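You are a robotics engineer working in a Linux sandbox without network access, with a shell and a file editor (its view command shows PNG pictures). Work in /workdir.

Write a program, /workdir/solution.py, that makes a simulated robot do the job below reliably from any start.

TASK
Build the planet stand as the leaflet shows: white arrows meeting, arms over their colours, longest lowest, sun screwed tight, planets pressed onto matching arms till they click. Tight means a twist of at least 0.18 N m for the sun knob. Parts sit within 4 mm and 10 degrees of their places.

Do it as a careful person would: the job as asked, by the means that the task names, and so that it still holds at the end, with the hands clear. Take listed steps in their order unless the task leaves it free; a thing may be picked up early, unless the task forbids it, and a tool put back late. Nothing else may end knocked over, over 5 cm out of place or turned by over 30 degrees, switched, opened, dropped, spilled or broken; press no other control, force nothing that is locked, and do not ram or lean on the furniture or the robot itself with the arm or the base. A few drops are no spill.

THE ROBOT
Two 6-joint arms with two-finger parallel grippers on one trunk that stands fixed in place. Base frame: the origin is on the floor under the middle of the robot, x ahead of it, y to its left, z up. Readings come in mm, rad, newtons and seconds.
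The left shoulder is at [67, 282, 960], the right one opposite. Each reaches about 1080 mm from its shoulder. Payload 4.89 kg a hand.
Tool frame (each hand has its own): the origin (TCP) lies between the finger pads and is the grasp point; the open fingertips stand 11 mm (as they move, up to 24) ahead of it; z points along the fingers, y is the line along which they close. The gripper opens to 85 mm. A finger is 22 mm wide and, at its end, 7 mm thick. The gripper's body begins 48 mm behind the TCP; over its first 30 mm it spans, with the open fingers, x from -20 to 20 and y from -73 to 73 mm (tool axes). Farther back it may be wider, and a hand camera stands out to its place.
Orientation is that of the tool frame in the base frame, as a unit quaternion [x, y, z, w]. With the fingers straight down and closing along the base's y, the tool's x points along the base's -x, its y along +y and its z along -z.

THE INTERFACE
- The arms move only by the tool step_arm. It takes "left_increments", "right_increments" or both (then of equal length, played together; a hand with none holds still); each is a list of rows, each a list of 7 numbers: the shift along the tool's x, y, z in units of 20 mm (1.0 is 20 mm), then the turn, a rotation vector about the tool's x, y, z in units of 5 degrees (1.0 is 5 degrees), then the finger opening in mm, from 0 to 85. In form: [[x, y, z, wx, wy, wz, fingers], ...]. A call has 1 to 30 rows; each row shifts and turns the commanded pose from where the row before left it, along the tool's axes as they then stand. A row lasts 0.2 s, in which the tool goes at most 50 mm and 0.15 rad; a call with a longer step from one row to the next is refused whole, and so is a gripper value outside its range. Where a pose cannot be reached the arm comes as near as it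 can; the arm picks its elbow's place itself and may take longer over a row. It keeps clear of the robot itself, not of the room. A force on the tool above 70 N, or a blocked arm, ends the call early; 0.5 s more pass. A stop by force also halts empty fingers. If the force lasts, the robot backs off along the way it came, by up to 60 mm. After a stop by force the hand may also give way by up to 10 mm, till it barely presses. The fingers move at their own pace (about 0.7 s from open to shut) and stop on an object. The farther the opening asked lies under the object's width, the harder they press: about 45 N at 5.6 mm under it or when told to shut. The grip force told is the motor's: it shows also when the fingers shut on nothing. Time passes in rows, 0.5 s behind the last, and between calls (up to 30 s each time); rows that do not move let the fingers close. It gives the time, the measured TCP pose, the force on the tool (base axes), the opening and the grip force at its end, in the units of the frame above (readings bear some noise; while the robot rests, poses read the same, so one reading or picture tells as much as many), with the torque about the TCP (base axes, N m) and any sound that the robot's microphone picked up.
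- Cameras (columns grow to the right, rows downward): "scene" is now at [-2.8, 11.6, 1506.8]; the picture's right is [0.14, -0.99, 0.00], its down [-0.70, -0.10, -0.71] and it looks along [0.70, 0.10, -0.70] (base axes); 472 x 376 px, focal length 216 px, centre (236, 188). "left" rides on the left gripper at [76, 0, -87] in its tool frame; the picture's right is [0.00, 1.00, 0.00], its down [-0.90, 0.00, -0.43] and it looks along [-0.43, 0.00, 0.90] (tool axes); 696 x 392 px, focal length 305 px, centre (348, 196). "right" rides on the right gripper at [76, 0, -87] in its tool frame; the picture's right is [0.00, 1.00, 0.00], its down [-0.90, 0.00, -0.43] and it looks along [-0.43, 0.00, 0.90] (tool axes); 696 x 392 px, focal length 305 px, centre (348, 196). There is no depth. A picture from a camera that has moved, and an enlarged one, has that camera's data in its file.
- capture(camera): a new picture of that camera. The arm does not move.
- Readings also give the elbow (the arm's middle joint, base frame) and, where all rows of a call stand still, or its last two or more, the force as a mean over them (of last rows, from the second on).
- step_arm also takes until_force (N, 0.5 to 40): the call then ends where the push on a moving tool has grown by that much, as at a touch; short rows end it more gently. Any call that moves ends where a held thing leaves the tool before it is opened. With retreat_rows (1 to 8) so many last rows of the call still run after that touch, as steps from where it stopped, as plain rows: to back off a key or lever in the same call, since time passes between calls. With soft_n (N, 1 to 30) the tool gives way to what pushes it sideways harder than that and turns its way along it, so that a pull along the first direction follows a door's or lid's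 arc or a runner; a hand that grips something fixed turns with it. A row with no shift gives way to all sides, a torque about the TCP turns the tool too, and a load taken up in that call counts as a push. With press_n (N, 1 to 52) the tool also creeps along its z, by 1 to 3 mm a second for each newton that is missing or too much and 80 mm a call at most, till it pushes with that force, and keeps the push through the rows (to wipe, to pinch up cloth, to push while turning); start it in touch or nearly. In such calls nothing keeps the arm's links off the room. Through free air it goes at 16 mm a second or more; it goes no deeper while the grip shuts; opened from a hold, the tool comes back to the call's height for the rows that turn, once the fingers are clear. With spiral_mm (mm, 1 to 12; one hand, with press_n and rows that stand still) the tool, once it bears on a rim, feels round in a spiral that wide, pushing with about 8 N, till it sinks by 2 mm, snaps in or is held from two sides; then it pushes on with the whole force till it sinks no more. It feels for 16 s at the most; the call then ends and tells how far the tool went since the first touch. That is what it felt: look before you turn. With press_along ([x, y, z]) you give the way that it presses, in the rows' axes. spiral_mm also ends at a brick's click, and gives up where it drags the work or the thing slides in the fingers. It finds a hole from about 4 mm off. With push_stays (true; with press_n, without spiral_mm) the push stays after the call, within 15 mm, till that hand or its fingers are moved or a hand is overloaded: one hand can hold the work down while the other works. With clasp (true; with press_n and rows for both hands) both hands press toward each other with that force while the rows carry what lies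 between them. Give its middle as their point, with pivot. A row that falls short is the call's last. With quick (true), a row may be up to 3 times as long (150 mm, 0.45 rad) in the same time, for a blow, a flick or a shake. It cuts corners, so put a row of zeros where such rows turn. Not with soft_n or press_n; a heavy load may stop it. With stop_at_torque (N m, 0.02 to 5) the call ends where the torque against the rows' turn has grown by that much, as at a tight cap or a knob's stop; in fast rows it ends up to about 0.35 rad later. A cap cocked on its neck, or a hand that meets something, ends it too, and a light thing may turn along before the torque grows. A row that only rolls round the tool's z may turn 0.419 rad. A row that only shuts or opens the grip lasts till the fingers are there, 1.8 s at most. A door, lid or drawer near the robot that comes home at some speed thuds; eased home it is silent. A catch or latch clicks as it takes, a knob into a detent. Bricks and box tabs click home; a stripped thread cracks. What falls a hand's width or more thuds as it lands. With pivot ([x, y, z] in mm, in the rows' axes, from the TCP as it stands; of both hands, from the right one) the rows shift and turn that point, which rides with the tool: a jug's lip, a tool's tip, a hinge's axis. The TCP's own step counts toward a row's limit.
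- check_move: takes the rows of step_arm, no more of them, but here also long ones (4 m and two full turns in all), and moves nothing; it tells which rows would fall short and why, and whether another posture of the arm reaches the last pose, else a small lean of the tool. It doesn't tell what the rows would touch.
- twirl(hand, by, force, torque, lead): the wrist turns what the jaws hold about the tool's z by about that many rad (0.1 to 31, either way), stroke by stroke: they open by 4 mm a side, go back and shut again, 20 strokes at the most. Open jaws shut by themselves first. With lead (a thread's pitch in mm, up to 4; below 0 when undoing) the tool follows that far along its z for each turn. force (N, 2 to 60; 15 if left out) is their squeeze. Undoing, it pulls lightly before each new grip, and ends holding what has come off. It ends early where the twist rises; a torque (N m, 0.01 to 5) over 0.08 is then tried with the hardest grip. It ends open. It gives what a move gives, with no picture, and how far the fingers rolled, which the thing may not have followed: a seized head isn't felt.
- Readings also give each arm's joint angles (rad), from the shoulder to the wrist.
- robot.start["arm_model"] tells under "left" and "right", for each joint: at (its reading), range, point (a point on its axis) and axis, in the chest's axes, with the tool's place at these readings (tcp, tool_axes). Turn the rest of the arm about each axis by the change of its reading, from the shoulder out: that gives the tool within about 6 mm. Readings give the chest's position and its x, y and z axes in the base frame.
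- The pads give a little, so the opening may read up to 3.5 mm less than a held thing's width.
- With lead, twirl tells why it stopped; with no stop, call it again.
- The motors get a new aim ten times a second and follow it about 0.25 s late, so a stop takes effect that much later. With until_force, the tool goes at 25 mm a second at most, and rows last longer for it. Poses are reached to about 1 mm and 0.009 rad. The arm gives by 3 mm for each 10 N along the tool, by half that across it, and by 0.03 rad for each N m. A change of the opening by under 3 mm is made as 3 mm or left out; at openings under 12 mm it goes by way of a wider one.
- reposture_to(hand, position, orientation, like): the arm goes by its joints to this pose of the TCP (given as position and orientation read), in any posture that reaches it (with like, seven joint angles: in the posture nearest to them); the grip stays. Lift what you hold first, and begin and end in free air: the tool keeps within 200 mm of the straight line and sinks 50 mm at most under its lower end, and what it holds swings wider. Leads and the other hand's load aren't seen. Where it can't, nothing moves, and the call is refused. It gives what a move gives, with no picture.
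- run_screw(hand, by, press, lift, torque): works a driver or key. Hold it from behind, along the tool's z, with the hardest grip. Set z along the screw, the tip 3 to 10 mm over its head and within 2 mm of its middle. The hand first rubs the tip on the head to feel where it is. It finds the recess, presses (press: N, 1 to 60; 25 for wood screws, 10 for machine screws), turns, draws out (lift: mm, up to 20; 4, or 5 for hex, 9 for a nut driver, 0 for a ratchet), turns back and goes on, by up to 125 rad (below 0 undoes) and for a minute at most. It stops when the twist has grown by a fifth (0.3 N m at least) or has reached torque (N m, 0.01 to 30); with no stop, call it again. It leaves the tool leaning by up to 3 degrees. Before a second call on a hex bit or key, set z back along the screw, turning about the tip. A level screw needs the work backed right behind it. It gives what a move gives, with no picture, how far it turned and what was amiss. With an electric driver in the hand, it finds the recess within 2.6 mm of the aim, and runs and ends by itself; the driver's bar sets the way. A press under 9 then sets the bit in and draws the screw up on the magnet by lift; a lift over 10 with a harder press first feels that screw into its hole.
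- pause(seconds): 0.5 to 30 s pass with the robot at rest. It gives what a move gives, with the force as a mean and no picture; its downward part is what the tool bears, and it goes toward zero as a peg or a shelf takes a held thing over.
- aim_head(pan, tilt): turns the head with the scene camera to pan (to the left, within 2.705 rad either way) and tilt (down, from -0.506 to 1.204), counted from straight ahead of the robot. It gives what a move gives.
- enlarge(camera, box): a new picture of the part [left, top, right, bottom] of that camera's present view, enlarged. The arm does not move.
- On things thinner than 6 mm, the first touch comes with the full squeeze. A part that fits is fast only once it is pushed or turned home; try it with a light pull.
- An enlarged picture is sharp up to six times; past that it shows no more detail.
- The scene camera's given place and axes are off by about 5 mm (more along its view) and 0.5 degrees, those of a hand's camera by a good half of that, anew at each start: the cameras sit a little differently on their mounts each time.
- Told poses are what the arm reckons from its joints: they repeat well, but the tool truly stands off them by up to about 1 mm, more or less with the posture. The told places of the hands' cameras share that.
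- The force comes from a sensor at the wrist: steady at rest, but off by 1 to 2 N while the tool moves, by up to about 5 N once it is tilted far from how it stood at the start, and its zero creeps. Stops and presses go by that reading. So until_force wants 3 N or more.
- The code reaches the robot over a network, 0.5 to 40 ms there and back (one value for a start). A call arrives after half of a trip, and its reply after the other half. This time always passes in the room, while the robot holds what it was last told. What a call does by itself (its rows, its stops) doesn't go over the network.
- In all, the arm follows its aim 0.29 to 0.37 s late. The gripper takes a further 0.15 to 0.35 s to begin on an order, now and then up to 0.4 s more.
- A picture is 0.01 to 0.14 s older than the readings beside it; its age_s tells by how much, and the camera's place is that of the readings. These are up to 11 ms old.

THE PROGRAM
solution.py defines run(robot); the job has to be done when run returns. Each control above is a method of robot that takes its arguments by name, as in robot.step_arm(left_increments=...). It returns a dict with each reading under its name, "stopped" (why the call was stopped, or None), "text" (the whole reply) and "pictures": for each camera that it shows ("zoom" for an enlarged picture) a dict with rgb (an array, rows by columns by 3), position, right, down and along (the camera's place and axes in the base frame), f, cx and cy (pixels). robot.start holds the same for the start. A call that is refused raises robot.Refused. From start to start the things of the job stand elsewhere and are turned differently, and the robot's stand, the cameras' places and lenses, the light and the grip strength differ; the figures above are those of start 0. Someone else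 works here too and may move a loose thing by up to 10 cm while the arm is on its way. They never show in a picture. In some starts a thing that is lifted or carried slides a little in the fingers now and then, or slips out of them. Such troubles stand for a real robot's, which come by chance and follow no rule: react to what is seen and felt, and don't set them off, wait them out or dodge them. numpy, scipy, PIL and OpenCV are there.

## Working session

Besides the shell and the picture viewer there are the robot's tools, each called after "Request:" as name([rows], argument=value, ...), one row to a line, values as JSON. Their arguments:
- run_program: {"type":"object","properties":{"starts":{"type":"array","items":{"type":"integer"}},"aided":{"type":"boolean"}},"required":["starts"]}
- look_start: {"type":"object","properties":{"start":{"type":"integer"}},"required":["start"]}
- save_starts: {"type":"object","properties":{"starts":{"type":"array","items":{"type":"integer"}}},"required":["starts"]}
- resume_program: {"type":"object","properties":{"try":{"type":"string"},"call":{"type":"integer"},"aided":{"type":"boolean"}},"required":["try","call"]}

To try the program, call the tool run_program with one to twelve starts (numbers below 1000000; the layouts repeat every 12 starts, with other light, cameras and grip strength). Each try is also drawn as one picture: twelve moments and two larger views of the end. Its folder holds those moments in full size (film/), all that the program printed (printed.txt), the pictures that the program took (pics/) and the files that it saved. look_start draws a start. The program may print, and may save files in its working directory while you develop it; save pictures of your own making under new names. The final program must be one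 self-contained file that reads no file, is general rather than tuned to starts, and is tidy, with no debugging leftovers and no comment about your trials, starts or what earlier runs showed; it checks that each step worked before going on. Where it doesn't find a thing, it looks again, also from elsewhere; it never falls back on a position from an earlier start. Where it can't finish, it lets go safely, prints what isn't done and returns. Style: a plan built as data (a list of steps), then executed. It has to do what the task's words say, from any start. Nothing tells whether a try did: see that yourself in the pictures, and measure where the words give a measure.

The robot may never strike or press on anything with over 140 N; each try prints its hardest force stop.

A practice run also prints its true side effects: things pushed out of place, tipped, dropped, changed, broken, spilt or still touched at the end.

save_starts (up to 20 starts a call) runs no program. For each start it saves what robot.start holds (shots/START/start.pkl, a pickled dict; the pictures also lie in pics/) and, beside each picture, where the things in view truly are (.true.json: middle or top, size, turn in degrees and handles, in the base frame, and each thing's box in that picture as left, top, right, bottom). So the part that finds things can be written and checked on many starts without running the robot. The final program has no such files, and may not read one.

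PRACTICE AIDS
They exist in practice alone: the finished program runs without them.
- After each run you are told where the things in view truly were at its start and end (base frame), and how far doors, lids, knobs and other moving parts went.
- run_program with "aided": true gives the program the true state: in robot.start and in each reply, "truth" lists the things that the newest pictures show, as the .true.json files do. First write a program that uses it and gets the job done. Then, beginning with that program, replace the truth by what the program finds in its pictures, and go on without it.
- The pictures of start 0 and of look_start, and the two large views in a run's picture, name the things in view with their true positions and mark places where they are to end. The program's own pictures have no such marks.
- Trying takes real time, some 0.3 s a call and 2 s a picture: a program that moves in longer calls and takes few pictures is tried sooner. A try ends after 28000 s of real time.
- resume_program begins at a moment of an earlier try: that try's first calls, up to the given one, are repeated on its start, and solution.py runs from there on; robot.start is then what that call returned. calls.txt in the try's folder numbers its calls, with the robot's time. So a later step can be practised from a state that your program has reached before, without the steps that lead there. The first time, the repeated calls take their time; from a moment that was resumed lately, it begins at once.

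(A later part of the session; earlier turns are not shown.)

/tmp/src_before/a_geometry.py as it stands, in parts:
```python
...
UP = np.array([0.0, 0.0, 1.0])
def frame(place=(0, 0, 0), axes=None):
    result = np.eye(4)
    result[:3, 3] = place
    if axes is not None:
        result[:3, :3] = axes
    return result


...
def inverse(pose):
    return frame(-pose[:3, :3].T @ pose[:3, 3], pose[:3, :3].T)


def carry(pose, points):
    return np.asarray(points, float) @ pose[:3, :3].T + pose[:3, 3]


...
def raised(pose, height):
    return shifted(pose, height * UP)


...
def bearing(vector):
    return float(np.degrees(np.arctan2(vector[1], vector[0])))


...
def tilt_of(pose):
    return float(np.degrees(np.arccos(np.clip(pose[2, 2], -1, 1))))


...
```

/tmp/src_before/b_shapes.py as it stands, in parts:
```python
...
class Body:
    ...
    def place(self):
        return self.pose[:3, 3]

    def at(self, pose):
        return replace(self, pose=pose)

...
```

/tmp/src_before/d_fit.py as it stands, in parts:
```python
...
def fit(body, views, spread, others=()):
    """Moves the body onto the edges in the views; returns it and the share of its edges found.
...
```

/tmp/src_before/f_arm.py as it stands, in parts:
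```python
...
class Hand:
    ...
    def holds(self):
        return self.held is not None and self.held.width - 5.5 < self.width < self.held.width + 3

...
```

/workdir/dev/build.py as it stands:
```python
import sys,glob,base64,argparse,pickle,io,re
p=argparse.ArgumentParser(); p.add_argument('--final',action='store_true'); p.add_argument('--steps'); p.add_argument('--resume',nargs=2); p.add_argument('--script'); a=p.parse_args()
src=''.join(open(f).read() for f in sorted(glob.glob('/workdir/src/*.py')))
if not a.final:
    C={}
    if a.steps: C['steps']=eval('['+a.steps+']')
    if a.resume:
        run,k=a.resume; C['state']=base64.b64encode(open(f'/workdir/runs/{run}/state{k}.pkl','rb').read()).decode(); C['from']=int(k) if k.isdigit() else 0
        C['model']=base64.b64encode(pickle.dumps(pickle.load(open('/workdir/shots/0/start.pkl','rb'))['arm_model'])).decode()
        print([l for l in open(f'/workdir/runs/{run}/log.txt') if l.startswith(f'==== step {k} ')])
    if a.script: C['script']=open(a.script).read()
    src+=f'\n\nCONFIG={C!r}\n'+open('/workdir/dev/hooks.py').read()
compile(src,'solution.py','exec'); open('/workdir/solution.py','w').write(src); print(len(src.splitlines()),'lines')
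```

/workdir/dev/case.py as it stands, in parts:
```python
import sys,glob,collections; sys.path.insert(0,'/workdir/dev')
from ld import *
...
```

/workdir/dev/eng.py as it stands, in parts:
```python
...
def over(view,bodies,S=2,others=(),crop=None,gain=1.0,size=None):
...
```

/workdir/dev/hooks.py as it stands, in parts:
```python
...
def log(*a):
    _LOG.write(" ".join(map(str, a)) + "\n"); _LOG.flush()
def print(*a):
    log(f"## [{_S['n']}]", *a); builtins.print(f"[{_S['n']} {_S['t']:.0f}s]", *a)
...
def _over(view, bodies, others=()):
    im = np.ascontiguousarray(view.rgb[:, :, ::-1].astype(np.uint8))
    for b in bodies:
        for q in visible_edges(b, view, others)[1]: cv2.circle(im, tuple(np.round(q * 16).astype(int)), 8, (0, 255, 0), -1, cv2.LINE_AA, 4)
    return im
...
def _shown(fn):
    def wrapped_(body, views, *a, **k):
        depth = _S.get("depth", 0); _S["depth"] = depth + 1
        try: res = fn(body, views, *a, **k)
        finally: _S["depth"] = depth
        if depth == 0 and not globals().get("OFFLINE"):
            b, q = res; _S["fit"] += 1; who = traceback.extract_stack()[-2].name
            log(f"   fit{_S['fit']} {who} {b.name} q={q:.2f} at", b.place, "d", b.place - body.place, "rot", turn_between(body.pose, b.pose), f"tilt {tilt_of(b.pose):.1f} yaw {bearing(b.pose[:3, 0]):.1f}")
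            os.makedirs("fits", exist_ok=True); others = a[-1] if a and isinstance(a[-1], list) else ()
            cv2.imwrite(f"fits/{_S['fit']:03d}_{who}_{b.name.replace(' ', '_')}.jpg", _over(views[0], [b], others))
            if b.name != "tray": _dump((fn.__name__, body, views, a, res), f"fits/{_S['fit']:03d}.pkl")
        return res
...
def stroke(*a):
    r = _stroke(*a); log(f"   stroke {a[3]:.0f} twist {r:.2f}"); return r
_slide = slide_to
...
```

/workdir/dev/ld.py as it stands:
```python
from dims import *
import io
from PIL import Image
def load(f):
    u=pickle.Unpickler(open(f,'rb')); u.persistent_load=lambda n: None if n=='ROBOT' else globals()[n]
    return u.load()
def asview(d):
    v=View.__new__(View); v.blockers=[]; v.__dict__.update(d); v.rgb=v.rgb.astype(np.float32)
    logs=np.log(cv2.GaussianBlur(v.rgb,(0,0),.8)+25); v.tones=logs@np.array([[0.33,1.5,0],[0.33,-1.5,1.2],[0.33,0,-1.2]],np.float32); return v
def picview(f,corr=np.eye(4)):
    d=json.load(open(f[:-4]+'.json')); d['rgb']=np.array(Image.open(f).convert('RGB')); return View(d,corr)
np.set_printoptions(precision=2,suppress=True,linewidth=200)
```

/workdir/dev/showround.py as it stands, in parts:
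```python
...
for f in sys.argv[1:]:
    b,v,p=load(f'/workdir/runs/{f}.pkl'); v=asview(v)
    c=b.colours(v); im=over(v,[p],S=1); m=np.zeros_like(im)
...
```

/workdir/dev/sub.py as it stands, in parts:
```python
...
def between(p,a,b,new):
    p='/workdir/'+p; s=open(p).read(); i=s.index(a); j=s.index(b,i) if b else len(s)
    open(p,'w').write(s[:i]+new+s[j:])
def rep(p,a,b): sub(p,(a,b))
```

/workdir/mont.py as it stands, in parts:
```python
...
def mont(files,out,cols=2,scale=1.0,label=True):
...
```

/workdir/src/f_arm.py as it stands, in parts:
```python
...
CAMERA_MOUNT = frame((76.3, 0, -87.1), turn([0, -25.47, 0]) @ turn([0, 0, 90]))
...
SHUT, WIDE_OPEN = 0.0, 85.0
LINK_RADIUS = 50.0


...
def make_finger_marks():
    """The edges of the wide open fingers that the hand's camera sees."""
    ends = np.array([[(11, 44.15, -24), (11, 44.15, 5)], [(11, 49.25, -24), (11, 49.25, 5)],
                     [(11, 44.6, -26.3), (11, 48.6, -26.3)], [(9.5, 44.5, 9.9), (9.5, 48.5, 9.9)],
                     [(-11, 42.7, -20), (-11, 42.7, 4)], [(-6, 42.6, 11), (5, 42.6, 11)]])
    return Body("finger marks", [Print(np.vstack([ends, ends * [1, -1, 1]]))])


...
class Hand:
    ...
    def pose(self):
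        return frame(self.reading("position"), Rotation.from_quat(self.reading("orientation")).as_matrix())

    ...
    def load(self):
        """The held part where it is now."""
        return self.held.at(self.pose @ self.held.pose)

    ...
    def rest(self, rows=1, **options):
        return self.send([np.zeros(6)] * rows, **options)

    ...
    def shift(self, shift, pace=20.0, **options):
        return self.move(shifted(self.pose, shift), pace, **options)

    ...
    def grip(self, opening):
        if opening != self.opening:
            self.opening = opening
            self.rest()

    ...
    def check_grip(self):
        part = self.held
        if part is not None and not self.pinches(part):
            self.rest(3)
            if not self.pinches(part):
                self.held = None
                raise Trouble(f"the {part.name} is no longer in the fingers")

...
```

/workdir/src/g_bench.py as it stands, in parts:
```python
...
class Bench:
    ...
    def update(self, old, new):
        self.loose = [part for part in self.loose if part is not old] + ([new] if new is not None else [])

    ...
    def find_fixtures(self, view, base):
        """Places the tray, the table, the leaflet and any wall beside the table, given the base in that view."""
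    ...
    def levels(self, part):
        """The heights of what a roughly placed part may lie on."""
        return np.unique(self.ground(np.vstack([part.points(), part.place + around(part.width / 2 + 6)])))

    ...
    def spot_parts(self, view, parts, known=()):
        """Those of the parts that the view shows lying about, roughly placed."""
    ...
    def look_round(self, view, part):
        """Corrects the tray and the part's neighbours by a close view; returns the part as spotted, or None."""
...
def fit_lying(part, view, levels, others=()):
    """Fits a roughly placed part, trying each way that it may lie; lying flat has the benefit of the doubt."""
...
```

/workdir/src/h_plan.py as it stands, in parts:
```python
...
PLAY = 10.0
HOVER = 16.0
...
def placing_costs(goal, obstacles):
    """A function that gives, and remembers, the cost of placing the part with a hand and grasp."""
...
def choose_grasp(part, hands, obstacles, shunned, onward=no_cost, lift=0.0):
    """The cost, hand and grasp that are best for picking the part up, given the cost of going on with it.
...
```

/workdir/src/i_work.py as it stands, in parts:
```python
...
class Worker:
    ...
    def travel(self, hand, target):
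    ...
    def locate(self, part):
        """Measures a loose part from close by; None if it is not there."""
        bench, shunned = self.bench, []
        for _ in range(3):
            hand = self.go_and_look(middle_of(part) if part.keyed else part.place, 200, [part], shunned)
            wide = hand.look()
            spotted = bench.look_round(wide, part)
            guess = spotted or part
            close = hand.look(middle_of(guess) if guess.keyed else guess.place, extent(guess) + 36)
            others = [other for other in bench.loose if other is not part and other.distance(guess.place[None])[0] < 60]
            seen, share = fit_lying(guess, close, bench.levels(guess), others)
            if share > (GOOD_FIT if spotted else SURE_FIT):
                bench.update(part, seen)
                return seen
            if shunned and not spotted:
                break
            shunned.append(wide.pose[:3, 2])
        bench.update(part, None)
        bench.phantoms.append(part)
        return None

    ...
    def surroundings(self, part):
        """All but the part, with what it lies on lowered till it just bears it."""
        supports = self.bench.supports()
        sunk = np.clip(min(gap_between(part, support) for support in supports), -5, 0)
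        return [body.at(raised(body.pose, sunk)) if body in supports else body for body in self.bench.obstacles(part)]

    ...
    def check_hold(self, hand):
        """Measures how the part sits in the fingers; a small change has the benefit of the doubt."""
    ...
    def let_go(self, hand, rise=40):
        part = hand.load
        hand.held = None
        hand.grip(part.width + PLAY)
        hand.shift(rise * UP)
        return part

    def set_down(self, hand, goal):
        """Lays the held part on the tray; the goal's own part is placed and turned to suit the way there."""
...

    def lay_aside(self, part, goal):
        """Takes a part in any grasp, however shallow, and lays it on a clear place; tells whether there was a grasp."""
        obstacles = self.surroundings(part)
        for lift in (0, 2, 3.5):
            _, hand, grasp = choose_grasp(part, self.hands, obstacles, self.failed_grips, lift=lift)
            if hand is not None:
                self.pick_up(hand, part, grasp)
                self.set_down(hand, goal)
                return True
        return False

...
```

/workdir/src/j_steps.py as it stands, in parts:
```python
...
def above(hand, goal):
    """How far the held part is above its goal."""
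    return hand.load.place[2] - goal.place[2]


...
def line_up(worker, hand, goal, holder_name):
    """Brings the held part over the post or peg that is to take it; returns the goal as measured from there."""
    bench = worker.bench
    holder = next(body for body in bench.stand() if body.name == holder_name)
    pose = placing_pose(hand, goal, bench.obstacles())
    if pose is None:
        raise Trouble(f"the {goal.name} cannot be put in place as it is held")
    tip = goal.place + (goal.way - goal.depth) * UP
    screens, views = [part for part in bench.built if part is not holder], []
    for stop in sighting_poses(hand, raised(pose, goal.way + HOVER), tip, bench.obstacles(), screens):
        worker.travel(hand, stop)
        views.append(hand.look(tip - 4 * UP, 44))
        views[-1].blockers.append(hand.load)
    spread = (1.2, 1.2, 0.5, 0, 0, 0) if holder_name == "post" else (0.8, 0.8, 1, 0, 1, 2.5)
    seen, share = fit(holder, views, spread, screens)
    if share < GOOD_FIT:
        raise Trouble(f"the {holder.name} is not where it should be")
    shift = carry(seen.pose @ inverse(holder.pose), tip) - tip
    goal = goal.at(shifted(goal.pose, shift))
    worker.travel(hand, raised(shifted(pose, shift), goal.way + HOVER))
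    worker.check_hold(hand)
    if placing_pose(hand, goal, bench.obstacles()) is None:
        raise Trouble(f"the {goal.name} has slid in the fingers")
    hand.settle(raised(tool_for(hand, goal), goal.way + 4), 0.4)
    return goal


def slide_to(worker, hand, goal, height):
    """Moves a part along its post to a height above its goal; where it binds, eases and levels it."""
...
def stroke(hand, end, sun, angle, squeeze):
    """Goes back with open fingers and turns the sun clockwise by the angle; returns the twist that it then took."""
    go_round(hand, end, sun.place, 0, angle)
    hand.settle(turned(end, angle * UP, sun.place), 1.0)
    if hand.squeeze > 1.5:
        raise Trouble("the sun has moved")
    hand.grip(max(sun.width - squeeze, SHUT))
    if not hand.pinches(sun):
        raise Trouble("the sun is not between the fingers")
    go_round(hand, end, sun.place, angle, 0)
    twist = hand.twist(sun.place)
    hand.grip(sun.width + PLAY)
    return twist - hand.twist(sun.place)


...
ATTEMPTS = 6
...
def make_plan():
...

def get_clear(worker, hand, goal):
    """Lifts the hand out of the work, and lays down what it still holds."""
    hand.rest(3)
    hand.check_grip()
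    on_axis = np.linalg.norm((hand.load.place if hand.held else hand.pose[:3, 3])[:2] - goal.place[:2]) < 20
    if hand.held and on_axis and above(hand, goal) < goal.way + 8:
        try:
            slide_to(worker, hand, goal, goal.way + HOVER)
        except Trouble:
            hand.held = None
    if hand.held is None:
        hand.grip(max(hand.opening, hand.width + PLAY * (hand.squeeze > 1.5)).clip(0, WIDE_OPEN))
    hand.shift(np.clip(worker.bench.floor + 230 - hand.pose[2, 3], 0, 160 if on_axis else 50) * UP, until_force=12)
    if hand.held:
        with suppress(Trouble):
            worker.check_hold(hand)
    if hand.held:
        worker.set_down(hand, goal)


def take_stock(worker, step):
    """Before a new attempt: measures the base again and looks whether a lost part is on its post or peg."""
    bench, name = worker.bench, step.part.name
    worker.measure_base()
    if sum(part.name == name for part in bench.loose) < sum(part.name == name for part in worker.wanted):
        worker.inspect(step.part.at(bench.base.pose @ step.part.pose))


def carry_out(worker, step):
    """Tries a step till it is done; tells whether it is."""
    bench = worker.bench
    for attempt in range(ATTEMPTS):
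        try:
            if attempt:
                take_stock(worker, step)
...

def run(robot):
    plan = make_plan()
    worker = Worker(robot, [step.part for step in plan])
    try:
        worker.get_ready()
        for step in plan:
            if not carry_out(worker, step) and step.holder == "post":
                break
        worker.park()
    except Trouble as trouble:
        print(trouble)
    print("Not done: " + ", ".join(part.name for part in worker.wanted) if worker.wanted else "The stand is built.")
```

```bash
cd /workdir && cat > /tmp/p4.py <<'EOF'
import sys; sys.path.insert(0,'/workdir/dev')
from sub import *
I='src/i_work.py'; J='src/j_steps.py'
between(J,"def get_clear(","def take_stock(",'''def get_clear(worker, hand, goal):
    """Lifts the hand out of the work, and lays down what it still holds."""
    hand.rest(3)
    with suppress(Trouble):
        hand.check_grip()
    on_axis = hand.held is not None and np.linalg.norm(hand.load.place[:2] - goal.place[:2]) < 12
    if on_axis and above(hand, goal) < goal.way + 8:
        try:
            slide_to(worker, hand, goal, goal.way + HOVER)
        except Trouble:
            hand.held = None
    if hand.held is None and hand.squeeze > IDLE_SQUEEZE:
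        hand.grip(min(hand.width + PLAY, WIDE_OPEN))
    hand.shift(np.clip(worker.bench.floor + 230 - hand.pose[2, 3], 0, 160 if on_axis else 50) * UP, until_force=12)
    if hand.held is not None:
        with suppress(Trouble):
            worker.check_hold(hand)
    if hand.held is not None:
        worker.set_down(hand, goal)


def recover(worker, goal):
    """After a trouble: leaves the busy hand empty and clear of the work."""
    hand = worker.busy
    if hand is None:
        return
    for _ in range(3):
        with suppress(Trouble):
            get_clear(worker, hand, goal)
            return
    worker.put_back(hand)


''')
rep(J,"if hand.squeeze > 1.5:","if hand.squeeze > IDLE_SQUEEZE:")
rep('src/f_arm.py',"LINK_RADIUS = 50.0\n","IDLE_SQUEEZE = 1.5\nLINK_RADIUS = 50.0\n")
between(J,"        for _ in range(3):\n            with suppress(Trouble):\n                get_clear(worker, step","def run(",
'''        recover(worker, step.part.at(bench.base.pose @ step.part.pose))
    return False


''')
rep(J,"    bench = worker.bench\n    for attempt in range(ATTEMPTS):","    bench = worker.bench\n    bench.perched, worker.failed_grips = [], []\n    for attempt in range(ATTEMPTS):")
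rep(I,"    def lay_aside(",'''    def put_back(self, hand):
        """Lowers the held part till it touches, if possible where it was taken, and lets go."""
        with suppress(Trouble):
            self.travel(hand, raised(hand.picked_at, 40))
        if hand.held is not None:
            hand.shift((self.bench.floor - hand.load.place[2]) * UP, 8, until_force=4)
            self.let_go(hand)

    def lay_aside(''')
H='dev/hooks.py'
rep(H,"_over(views[0], [b], others))","_over(views[0] if isinstance(views, list) else views, [b], others))")
rep(H,'log(f"   stroke {a[3]:.0f} twist {r:.2f}")','log(f"   stroke {a[3]:.0f} sq {a[4]} twist {r:.2f}")')
EOF
python3 /tmp/p4.py && python3 dev/build.py && cat dev/eng.py && cat dev/t4.py && python3 dev/case.py
```

```text
2051 lines
import sys,glob,pickle,json,time
sys.path.insert(0,'/workdir'); sys.path.insert(0,'/workdir/dev')
for f in sorted(glob.glob('/workdir/src/*.py')):
    exec(compile(open(f).read(),f,'exec'))
from mont import mont
def pk(f): return pickle.load(open(f,'rb'))
def over(view,bodies,S=2,others=(),crop=None,gain=1.0,size=None):
    im=cv2.resize(cv2.convertScaleAbs(view.rgb[:,:,::-1],alpha=gain),None,fx=S,fy=S,interpolation=cv2.INTER_CUBIC)
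    for b in bodies:
        P,uv,n=visible_edges(b,view,others)
        for q in uv: cv2.circle(im,tuple(np.round(((q+.5)*S-.5)*16).astype(int)),int(12 if S>=1.5 else 6),(0,255,0),-1,cv2.LINE_AA,4)
    if crop is not None:
        c=(view.project(np.array(crop))+.5)*S; w,h=size or (300,300)
        im=cv2.getRectSubPix(im,(w,h),(float(c[0]),float(c[1])))
    return im
from dims import *
from PIL import Image
import io
def load(f):
    u=pickle.Unpickler(open(f,'rb')); u.persistent_load=lambda n: None if n=='ROBOT' else globals()[n]
    return u.load()
def asview(d):
    v=View.__new__(View); v.__dict__.update(d); v.rgb=v.rgb.astype(np.float32)
    logs=np.log(cv2.GaussianBlur(v.rgb,(0,0),.8)+25); v.tones=logs@np.array([[0.33,1.5,0],[0.33,-1.5,1.2],[0.33,0,-1.2]],np.float32); return v
if __name__=='__main__':
  ims=[]
  for s in (0,1,3,8):
    name,body,views,a,res=load(f'runs/010_start{s}/fits/003.pkl'); v=asview(views[0]); base=res[0]
    mid=carry(base.pose,(0,38,-BASE_HEIGHT))
    mk=lambda d,k: Body('tray',[block('wood',(-d['x'],d['x']),(-d['y'],d['y']),(-d['h'],0))])
    it=[[0,frame(mid,turn(90*UP)),[v],(8,8,0.001,0.001,0.001,1)]]
    d=fitdims(mk,dict(x=420,y=162,h=9),it,sig=dict(x=10,y=10,h=2),span=16,others=[base,POST.at(base.pose)])
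    print(s,base.place.round(1),bearing(base.pose[:3,0]),it[0][1][:3,3]-base.place,bearing(it[0][1][:3,0]))
    ims.append(over(v,[mk(d,0).at(it[0][1])],1,others=[base])[300:720,250:1250])
  mont(ims[::3],'v/a.png',1)
6 green planet [793.66 522.79 751.82] tray [821.71  84.33 749.1 ] [('leaflet', array([865.39, 711.38, 740.1 ])), ('wall', array([0., 0., 0.]))]
Counter({'reach': 399, ('tray', 0): 113, ('wall', 1): 47, ('table', 0): 8, ('table', 1): 5, ('blue planet', 1): 2, ('pins', 1): 1, ('tray', 1): 1}) [(np.float64(-1.6), 'tray', 0, (np.float64(90.0), 210)), (np.float64(-1.6), 'tray', 0, (np.float64(90.0), 30)), (np.float64(-1.8), 'tray', 0, (np.float64(80.0), 210)), (np.float64(-1.8), 'tray', 0, (np.float64(80.0), 30))]
9 green planet [998.56 391.3  751.49] tray [819.19 -14.62 747.35] [('leaflet', array([1025.17, -289.23,  738.35])), ('wall', array([0., 0., 0.]))]
Counter({'reach': 488, ('wall', 1): 72, ('tray', 0): 14, 'reach40': 10, ('rest', 0): 4, ('table', 0): 4}) [(np.float64(-0.5), 'rest', 0, (np.float64(90.0), 210)), (np.float64(-0.5), 'rest', 0, (np.float64(90.0), 30)), (np.float64(-0.7), 'rest', 0, (np.float64(80.0), 210)), (np.float64(-0.7), 'rest', 0, (np.float64(80.0), 30))]
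7 red planet [644.23 292.17 751.97] tray [819.22 132.84 749.43] [('leaflet', array([930.51, 757.83, 740.43])), ('wall', array([0., 0., 0.]))]
Counter({('tray', 0): 269, 'reach': 162, ('table', 0): 71, ('table', 1): 16, ('blue planet', 1): 16, ('tray', 1): 14, ('rest', 0): 14, 'reach40': 6, ('orange planet', 1): 4}) [(np.float64(-0.1), 'table', 0, (np.float64(70.0), 165)), (np.float64(-0.1), 'table', 0, (np.float64(70.0), 165)), (np.float64(-0.1), 'table', 0, (np.float64(70.0), -15)), (np.float64(-0.1), 'table', 0, (np.float64(70.0), -15))]
5 spacer [ 984.05 -339.53  751.06] tray [819.37  35.26 748.06] [('wall', array([0., 0., 0.]))]
Counter({'reach': 263, ('tray', 0): 15, ('table', 0): 10}) [(np.float64(3.3), 'table', 0, (50, 180)), (np.float64(3.3), 'table', 0, (50, 0)), (np.float64(3.2), 'tray', 0, (50, 180)), (np.float64(3.2), 'tray', 0, (50, 180))]
```

```bash
cd /workdir && cat > /tmp/t1.py <<'EOF'
import sys; sys.path.insert(0,'/workdir/dev')
from case import *
ims=[]
for s,k,f in ((6,13,136),(9,13,132),(7,14,156),(5,6,77),(4,None,20),(8,None,136)):
    R=f'/workdir/runs/027_start{s}/'
    name,body,views,a,res=load(R+f'fits/{f:03d}.pkl'); v=asview(views[0])
    if k is None:
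        k=max(int(l.split()[2]) for l in open(R+'log.txt').read().split(f'   fit{f} ')[0].splitlines() if l.startswith('==== step'))
    w,n,parts=load(R+f'state{k}.pkl'); b=w.bench; w.failed_grips=[]
    new={st.part.name:st.part for st in make_plan()}
    b.loose=[new[p.name].at(p.pose) for p in b.loose]
    body=new[body.name].at(body.pose)
    t=time.time(); part,q=fit_lying(body,v,b.levels(body),a[-1]); print(s,k,name,part.name,'old',res[0].place,round(res[1],2),'new',part.place,round(q,2),'tilt',round(tilt_of(part.pose)),b.levels(body),round(time.time()-t,1))
    ims.append(over(v,[part],1))
    old=min((p for p in b.loose if p.name==part.name),key=lambda p:np.linalg.norm(p.place-part.place),default=None); b.update(old,part)
    goal=parts[k].at(b.base.pose@parts[k].pose); obs=w.surroundings(part)
    t=time.time(); r=choose_grasp(part,w.hands,obs,[],placing_costs(goal,obs)); print('  direct',r[0],r[2] and r[2].style,round(time.time()-t,1))
    for lift in (0,2,3.5):
        t=time.time(); r=choose_grasp(part,w.hands,obs,[],lift=lift); print('  lift',lift,r[0],r[2] and r[2].style,round(time.time()-t,1))
        if r[1]: break
mont(ims,'/tmp/m.png',3,0.62)
EOF
python3 /tmp/t1.py
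```

```text
6 13 fit_lying green planet old [793.66 522.79 751.82] 0.89 new [793.68 522.8  751.79] 0.9 tilt 75 [740.1 749.1] 1.4
  direct inf None 1.3
  lift 0 inf None 0.6
  lift 2 inf None 0.6
  lift 3.5 2.4188056534966655 (np.float64(70.0), 180) 0.6
9 13 fit_lying green planet old [998.56 391.3  751.49] 0.92 new [998.61 391.3  751.42] 0.94 tilt 76 [738.35 747.35] 1.1
  direct inf None 0.3
  lift 0 inf None 0.3
  lift 2 inf None 0.3
  lift 3.5 5.5057460958494975 (np.float64(90.0), 30) 0.3
7 14 fit_lying red planet old [644.23 292.17 751.97] 0.93 new [644.24 292.15 751.94] 0.93 tilt 73 [740.43 749.43] 1.1
  direct inf None 2.1
  lift 0 inf None 1.9
  lift 2 2.6349265866075364 (np.float64(70.0), 180) 1.8
5 6 fit_lying spacer old [ 984.05 -339.53  751.06] 0.91 new [ 983.51 -339.88  752.15] 0.95 tilt 41 [739.06 748.06] 2.3
  direct 4.654531939130072 (50, 180) 0.2
  lift 0 2.1686028368059267 (50, 180) 0.1
4 1 fit_lying blue arm old [ 646.8  -196.05  749.97] 0.88 new [ 646.27 -196.26  752.99] 0.9 tilt 0 [738.98 747.98] 0.2
  direct 4.214650826982027 (42, 180) 1.1
  lift 0 1.1004336261100545 (31, 180) 0.3
8 10 fit_lying spacer old [ 843.74 -203.64  756.6 ] 0.41 new [ 842.27 -205.33  759.78] 0.89 tilt 90 [749.01] 1.1
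  direct 6.871305391707372 (70, 180) 0.5
  lift 0 5.109470960468256 (70, 180) 0.1
```

View /tmp/m.png

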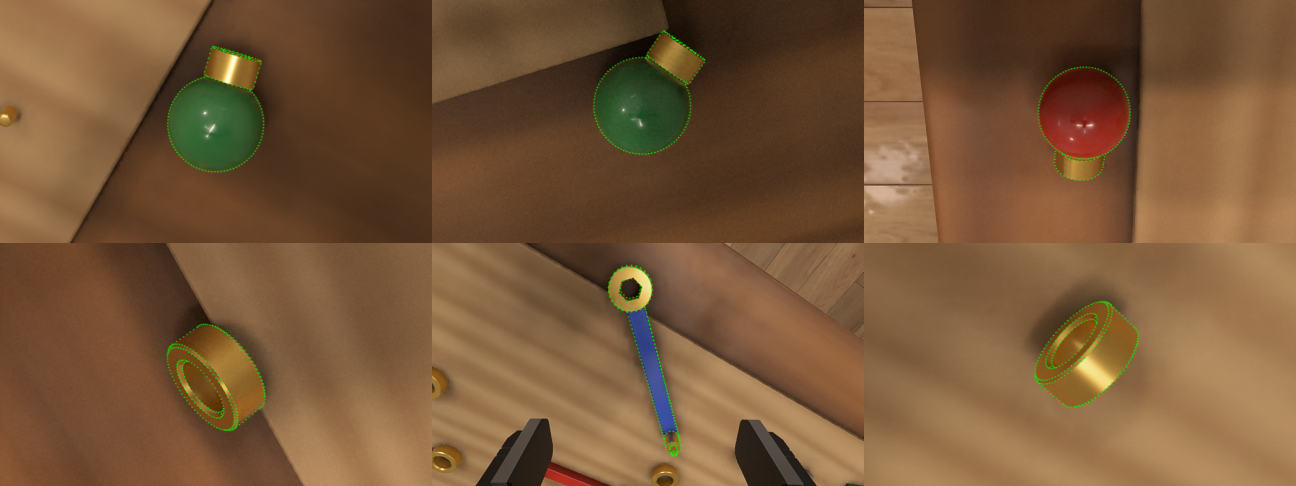

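```bash
cd /workdir && ls runs/027_start0 | head -40; ls runs/027_start0/pics | head -20; cat > /tmp/t2.py <<'EOF'
import sys; sys.path.insert(0,'/workdir/dev')
from ld import *
import copy
for s in range(12):
    R=f'/workdir/runs/027_start{s}/'
    f=sorted(glob.glob(R+'survey*.pkl'),key=lambda f:int(f.split('survey')[1][:-4]))[0]
    b,v,parts=load(f); v=asview(v)
    old=[(x.name,x.place.round()) for x in b.room if x.name!='wall']
    t=time.time(); b.find_fixtures(v,b.base)
    new=[(x.name,(x.place-b.base.place).round(),round(bearing(x.pose[:3,0]))) for x in b.room if x.name!='wall']
    t1=time.time()-t
    found=b.spot_parts(v,[st.part for st in make_plan()])
    print(s,b.base.place.round(),new,len(found),round(t1,1),round(time.time()-t,1))
EOF
python3 /tmp/t2.py; python3 - <<'EOF'
import json,glob
for s in range(12):
    f=glob.glob(f'/workdir/shots/{s}/pics/*scene*.true.json')+glob.glob(f'/workdir/shots/{s}/*scene*.true.json')
    d=json.load(open(f[0]))
    L=d if isinstance(d,list) else d.get('things',d)
    if s==0: print(str(L)[:600])
    print(s,[ {k:v for k,v in t.items() if k not in('box',)} for t in L if 'leaf' in str(t.get('name',''))])
EOF
```

```text
calls.txt
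film
film.png
fits
ft.txt
log.txt
pics
printed.txt
round113.pkl
round136.pkl
round172.pkl
round196.pkl
round231.pkl
round255.pkl
round284.pkl
round30.pkl
round307.pkl
round332.pkl
round359.pkl
round388.pkl
round562.pkl
round589.pkl
round616.pkl
round645.pkl
round663.pkl
round69.pkl
round697.pkl
solution.py
state0.pkl
state1.pkl
state10.pkl
state11.pkl
state12.pkl
state13.pkl
state14.pkl
state15.pkl
state16.pkl
state2.pkl
state3.pkl
state4.pkl
000_left.json
000_left.png
000_right.json
000_right.png
000_scene.json
000_scene.png
003_zoom.json
003_zoom.png
004_zoom.json
004_zoom.png
008_zoom.json
008_zoom.png
009_zoom.json
009_zoom.png
011_zoom.json
011_zoom.png
012_zoom.json
012_zoom.png
013_zoom.json
013_zoom.png
0 [860.  84. 773.] [('leaflet', array([188.,  94., -33.]), -9)] 17 0.8 4.7
1 [861.  34. 773.] [('leaflet', array([182.,  -3., -33.]), 3)] 17 0.9 4.8
2 [861. -16. 772.] [('leaflet', array([174., -81., -33.]), -6)] 17 0.8 4.9
3 [861.  34. 772.] [('leaflet', array([196., -29., -33.]), 0)] 17 0.8 4.6
4 [860.  85. 772.] [('leaflet', array([172.,  37., -33.]), -6)] 17 1.5 6.1
5 [861.  34. 772.] [('leaflet', array([177., -45., -33.]), 6)] 17 0.8 4.8
6 [860.  85. 773.] [('leaflet', array([166.,  35., -33.]), 3)] 17 1.3 8.3
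7 [860. 134. 773.] [('leaflet', array([162., -12., -33.]), 0)] 17 1.3 5.3
8 [910. 134. 773.] [('leaflet', array([181., -28., -33.]), 0)] 17 0.9 5.3
9 [860. -15. 771.] [('leaflet', array([188., -73., -33.]), -6)] 17 1.0 6.0
10 [911. -15. 772.] [('leaflet', array([158., -27., -33.]), 0)] 17 1.0 5.1
11 [861. 134. 783.] [('leaflet', array([192.,  44., -33.]), 0)] 17 1.1 5.6
[{'name': 'zodiac dial', 'centre': [861.0, 295.0, 755.0], 'size': [163.0, 163.0, 13.0], 'yaw': -8.0, 'tilt': 0, 'foot_top_z': [749.0, 762.0], 'box': [189, 160, 220, 180]}, {'name': 'blue planet arm', 'centre': [768.0, -117.0, 764.0], 'size': [143.0, 28.0, 30.0], 'yaw': 91.0, 'tilt': 0, 'foot_top_z': [749.0, 778.0], 'box': [268, 185, 298, 194]}, {'name': 'brass spacer', 'centre': [699.0, -225.0, 754.0], 'size': [25.0, 25.0, 10.0], 'yaw': 130.0, 'tilt': 0, 'foot_top_z': [749.0, 759.0]}, {'name': 'orange planet arm', 'centre': [882.0, -161.0, 764.0], 'size': [125.0, 28.0, 30.0], 'yaw': -94.0, 'ti
0 []
1 []
2 []
3 []
4 []
5 []
6 []
7 []
8 []
9 []
10 []
11 []
```

```bash
cd /workdir && cat > /tmp/t3.py <<'EOF'
import sys; sys.path.insert(0,'/workdir/dev')
from ld import *
for s in range(12):
  out=[]
  for fs in (('003','004'),('008','009')):
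    fl=sorted(glob.glob(f'/workdir/runs/027_start{s}/pics/*_zoom.png'))[:4]
    fl=fl[:2] if fs[0]=='003' else fl[2:]
    views=[picview(f) for f in fl]
    tool = views[0].told @ inverse(CAMERA_MOUNT)
    guesses = [make_finger_marks().at(tool @ frame(offset * UP)) for offset in (0, -5, 5, -10, 10)]
    res=[fit(guess, views, (2.5, 2.5, 2.5, 0.1, 0.1, 0.1)) for guess in guesses]
    seen,share=max(res,key=lambda f:f[1])
    out.append(f"{carry(inverse(tool),seen.place)} {share:.2f} {[round(r[1],2) for r in res]}")
  print(s,*out)
EOF
python3 /tmp/t3.py
cat > /tmp/t4.py <<'EOF'
import sys; sys.path.insert(0,'/workdir/dev')
from ld import *
new={st.part.name:st.part for st in make_plan()}
for f in ('027_start10/round141','027_start10/round255','027_start8/round375'):
    b,v,p=load(f'/workdir/runs/{f}.pkl'); v=asview(v)
    i=b.loose.index(p); b.loose=[new[q.name].at(q.pose) for q in b.loose]; p=b.loose[i]
    r=b.look_round(v,p); print(f,p.name,p.place,r and r.place)
b,v,parts=load('/workdir/runs/027_start8/survey359.pkl'); v=asview(v)
r=b.spot_parts(v,[new[p.name] for p in parts]); print([(p.name,p.place.round()) for p in r],len(parts))
EOF
python3 /tmp/t4.py
```

```text
0 [-0.94 -0.29  1.74] 1.00 [1.0, 1.0, 1.0, 0.7, 0.71] [ 0.76  0.45 -5.04] 0.91 [0.9, 0.9, 0.69, 0.91, 0.55]
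1 [ 1.65  1.07 -4.45] 0.87 [0.87, 0.87, 0.65, 0.87, 0.54] [1.52 0.   2.77] 1.00 [1.0, 0.71, 1.0, 0.61, 0.78]
2 [-2.42  0.37 -4.39] 1.00 [1.0, 1.0, 0.79, 1.0, 0.51] [-2.48 -2.04 -2.26] 1.00 [1.0, 1.0, 0.74, 0.73, 0.59]
3 [ 0.66 -0.42  1.03] 0.97 [0.97, 0.97, 0.97, 0.7, 0.66] [ 3.23 -3.54 -2.43] 1.00 [1.0, 1.0, 0.8, 0.79, 0.68]
4 [-1.3  -0.12 -3.67] 1.00 [1.0, 1.0, 0.74, 1.0, 0.51] [-2.27  3.34 -0.19] 0.89 [0.89, 0.89, 0.89, 0.7, 0.65]
5 [ 4.12  1.48 -1.88] 1.00 [1.0, 1.0, 0.75, 0.73, 0.68] [-3.14  2.23  0.58] 1.00 [1.0, 1.0, 1.0, 0.76, 0.7]
6 [-0.15 -0.44 -2.67] 1.00 [1.0, 1.0, 0.69, 0.72, 0.57] [ 1.69  0.3  -1.86] 0.90 [0.88, 0.9, 0.75, 0.8, 0.66]
7 [ 1.85 -0.18 -0.56] 1.00 [1.0, 1.0, 1.0, 0.71, 0.69] [-1.24  1.51 -2.21] 1.00 [1.0, 1.0, 0.8, 0.71, 0.62]
8 [ 1.46 -1.3  -4.18] 0.98 [0.98, 0.97, 0.75, 0.97, 0.71] [ 3.56  1.07 -1.71] 0.96 [0.96, 0.96, 0.96, 0.73, 0.73]
9 [ 2.64 -1.43 -0.12] 1.00 [1.0, 1.0, 1.0, 0.89, 0.72] [ 0.24  0.23 -1.22] 1.00 [1.0, 1.0, 1.0, 0.7, 0.6]
10 [ 4.55  0.09 -3.69] 0.98 [0.98, 0.98, 0.82, 0.98, 0.7] [ 0.95  1.   -0.8 ] 1.00 [1.0, 1.0, 1.0, 0.77, 0.7]
11 [ 0.03  2.09 -9.13] 1.00 [0.61, 1.0, 0.43, 1.0, 0.36] [ 1.98  1.98 -2.84] 1.00 [1.0, 1.0, 0.72, 1.0, 0.64]
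027_start10/round141 orange arm [ 937.42 -211.67  752.85] [ 937.42 -214.17  752.85]
027_start10/round255 red arm [ 853.63 -398.83  752.85] [ 853.63 -398.83  752.85]
027_start8/round375 spacer [ 847.09 -217.3   754.01] [ 844.59 -202.3   754.01]
[('sun', array([805., 279., 769.])), ('orange planet', array([826., 449., 766.])), ('blue planet', array([842., 574., 756.])), ('green planet', array([756., 326., 763.])), ('red planet', array([659., 332., 753.])), ('spacer', array([ 838., -207.,  754.])), ('grey planet', array([955., 529., 761.]))] 7
```

```bash
cd /workdir && python3 dev/build.py
```

```text
2051 lines
```

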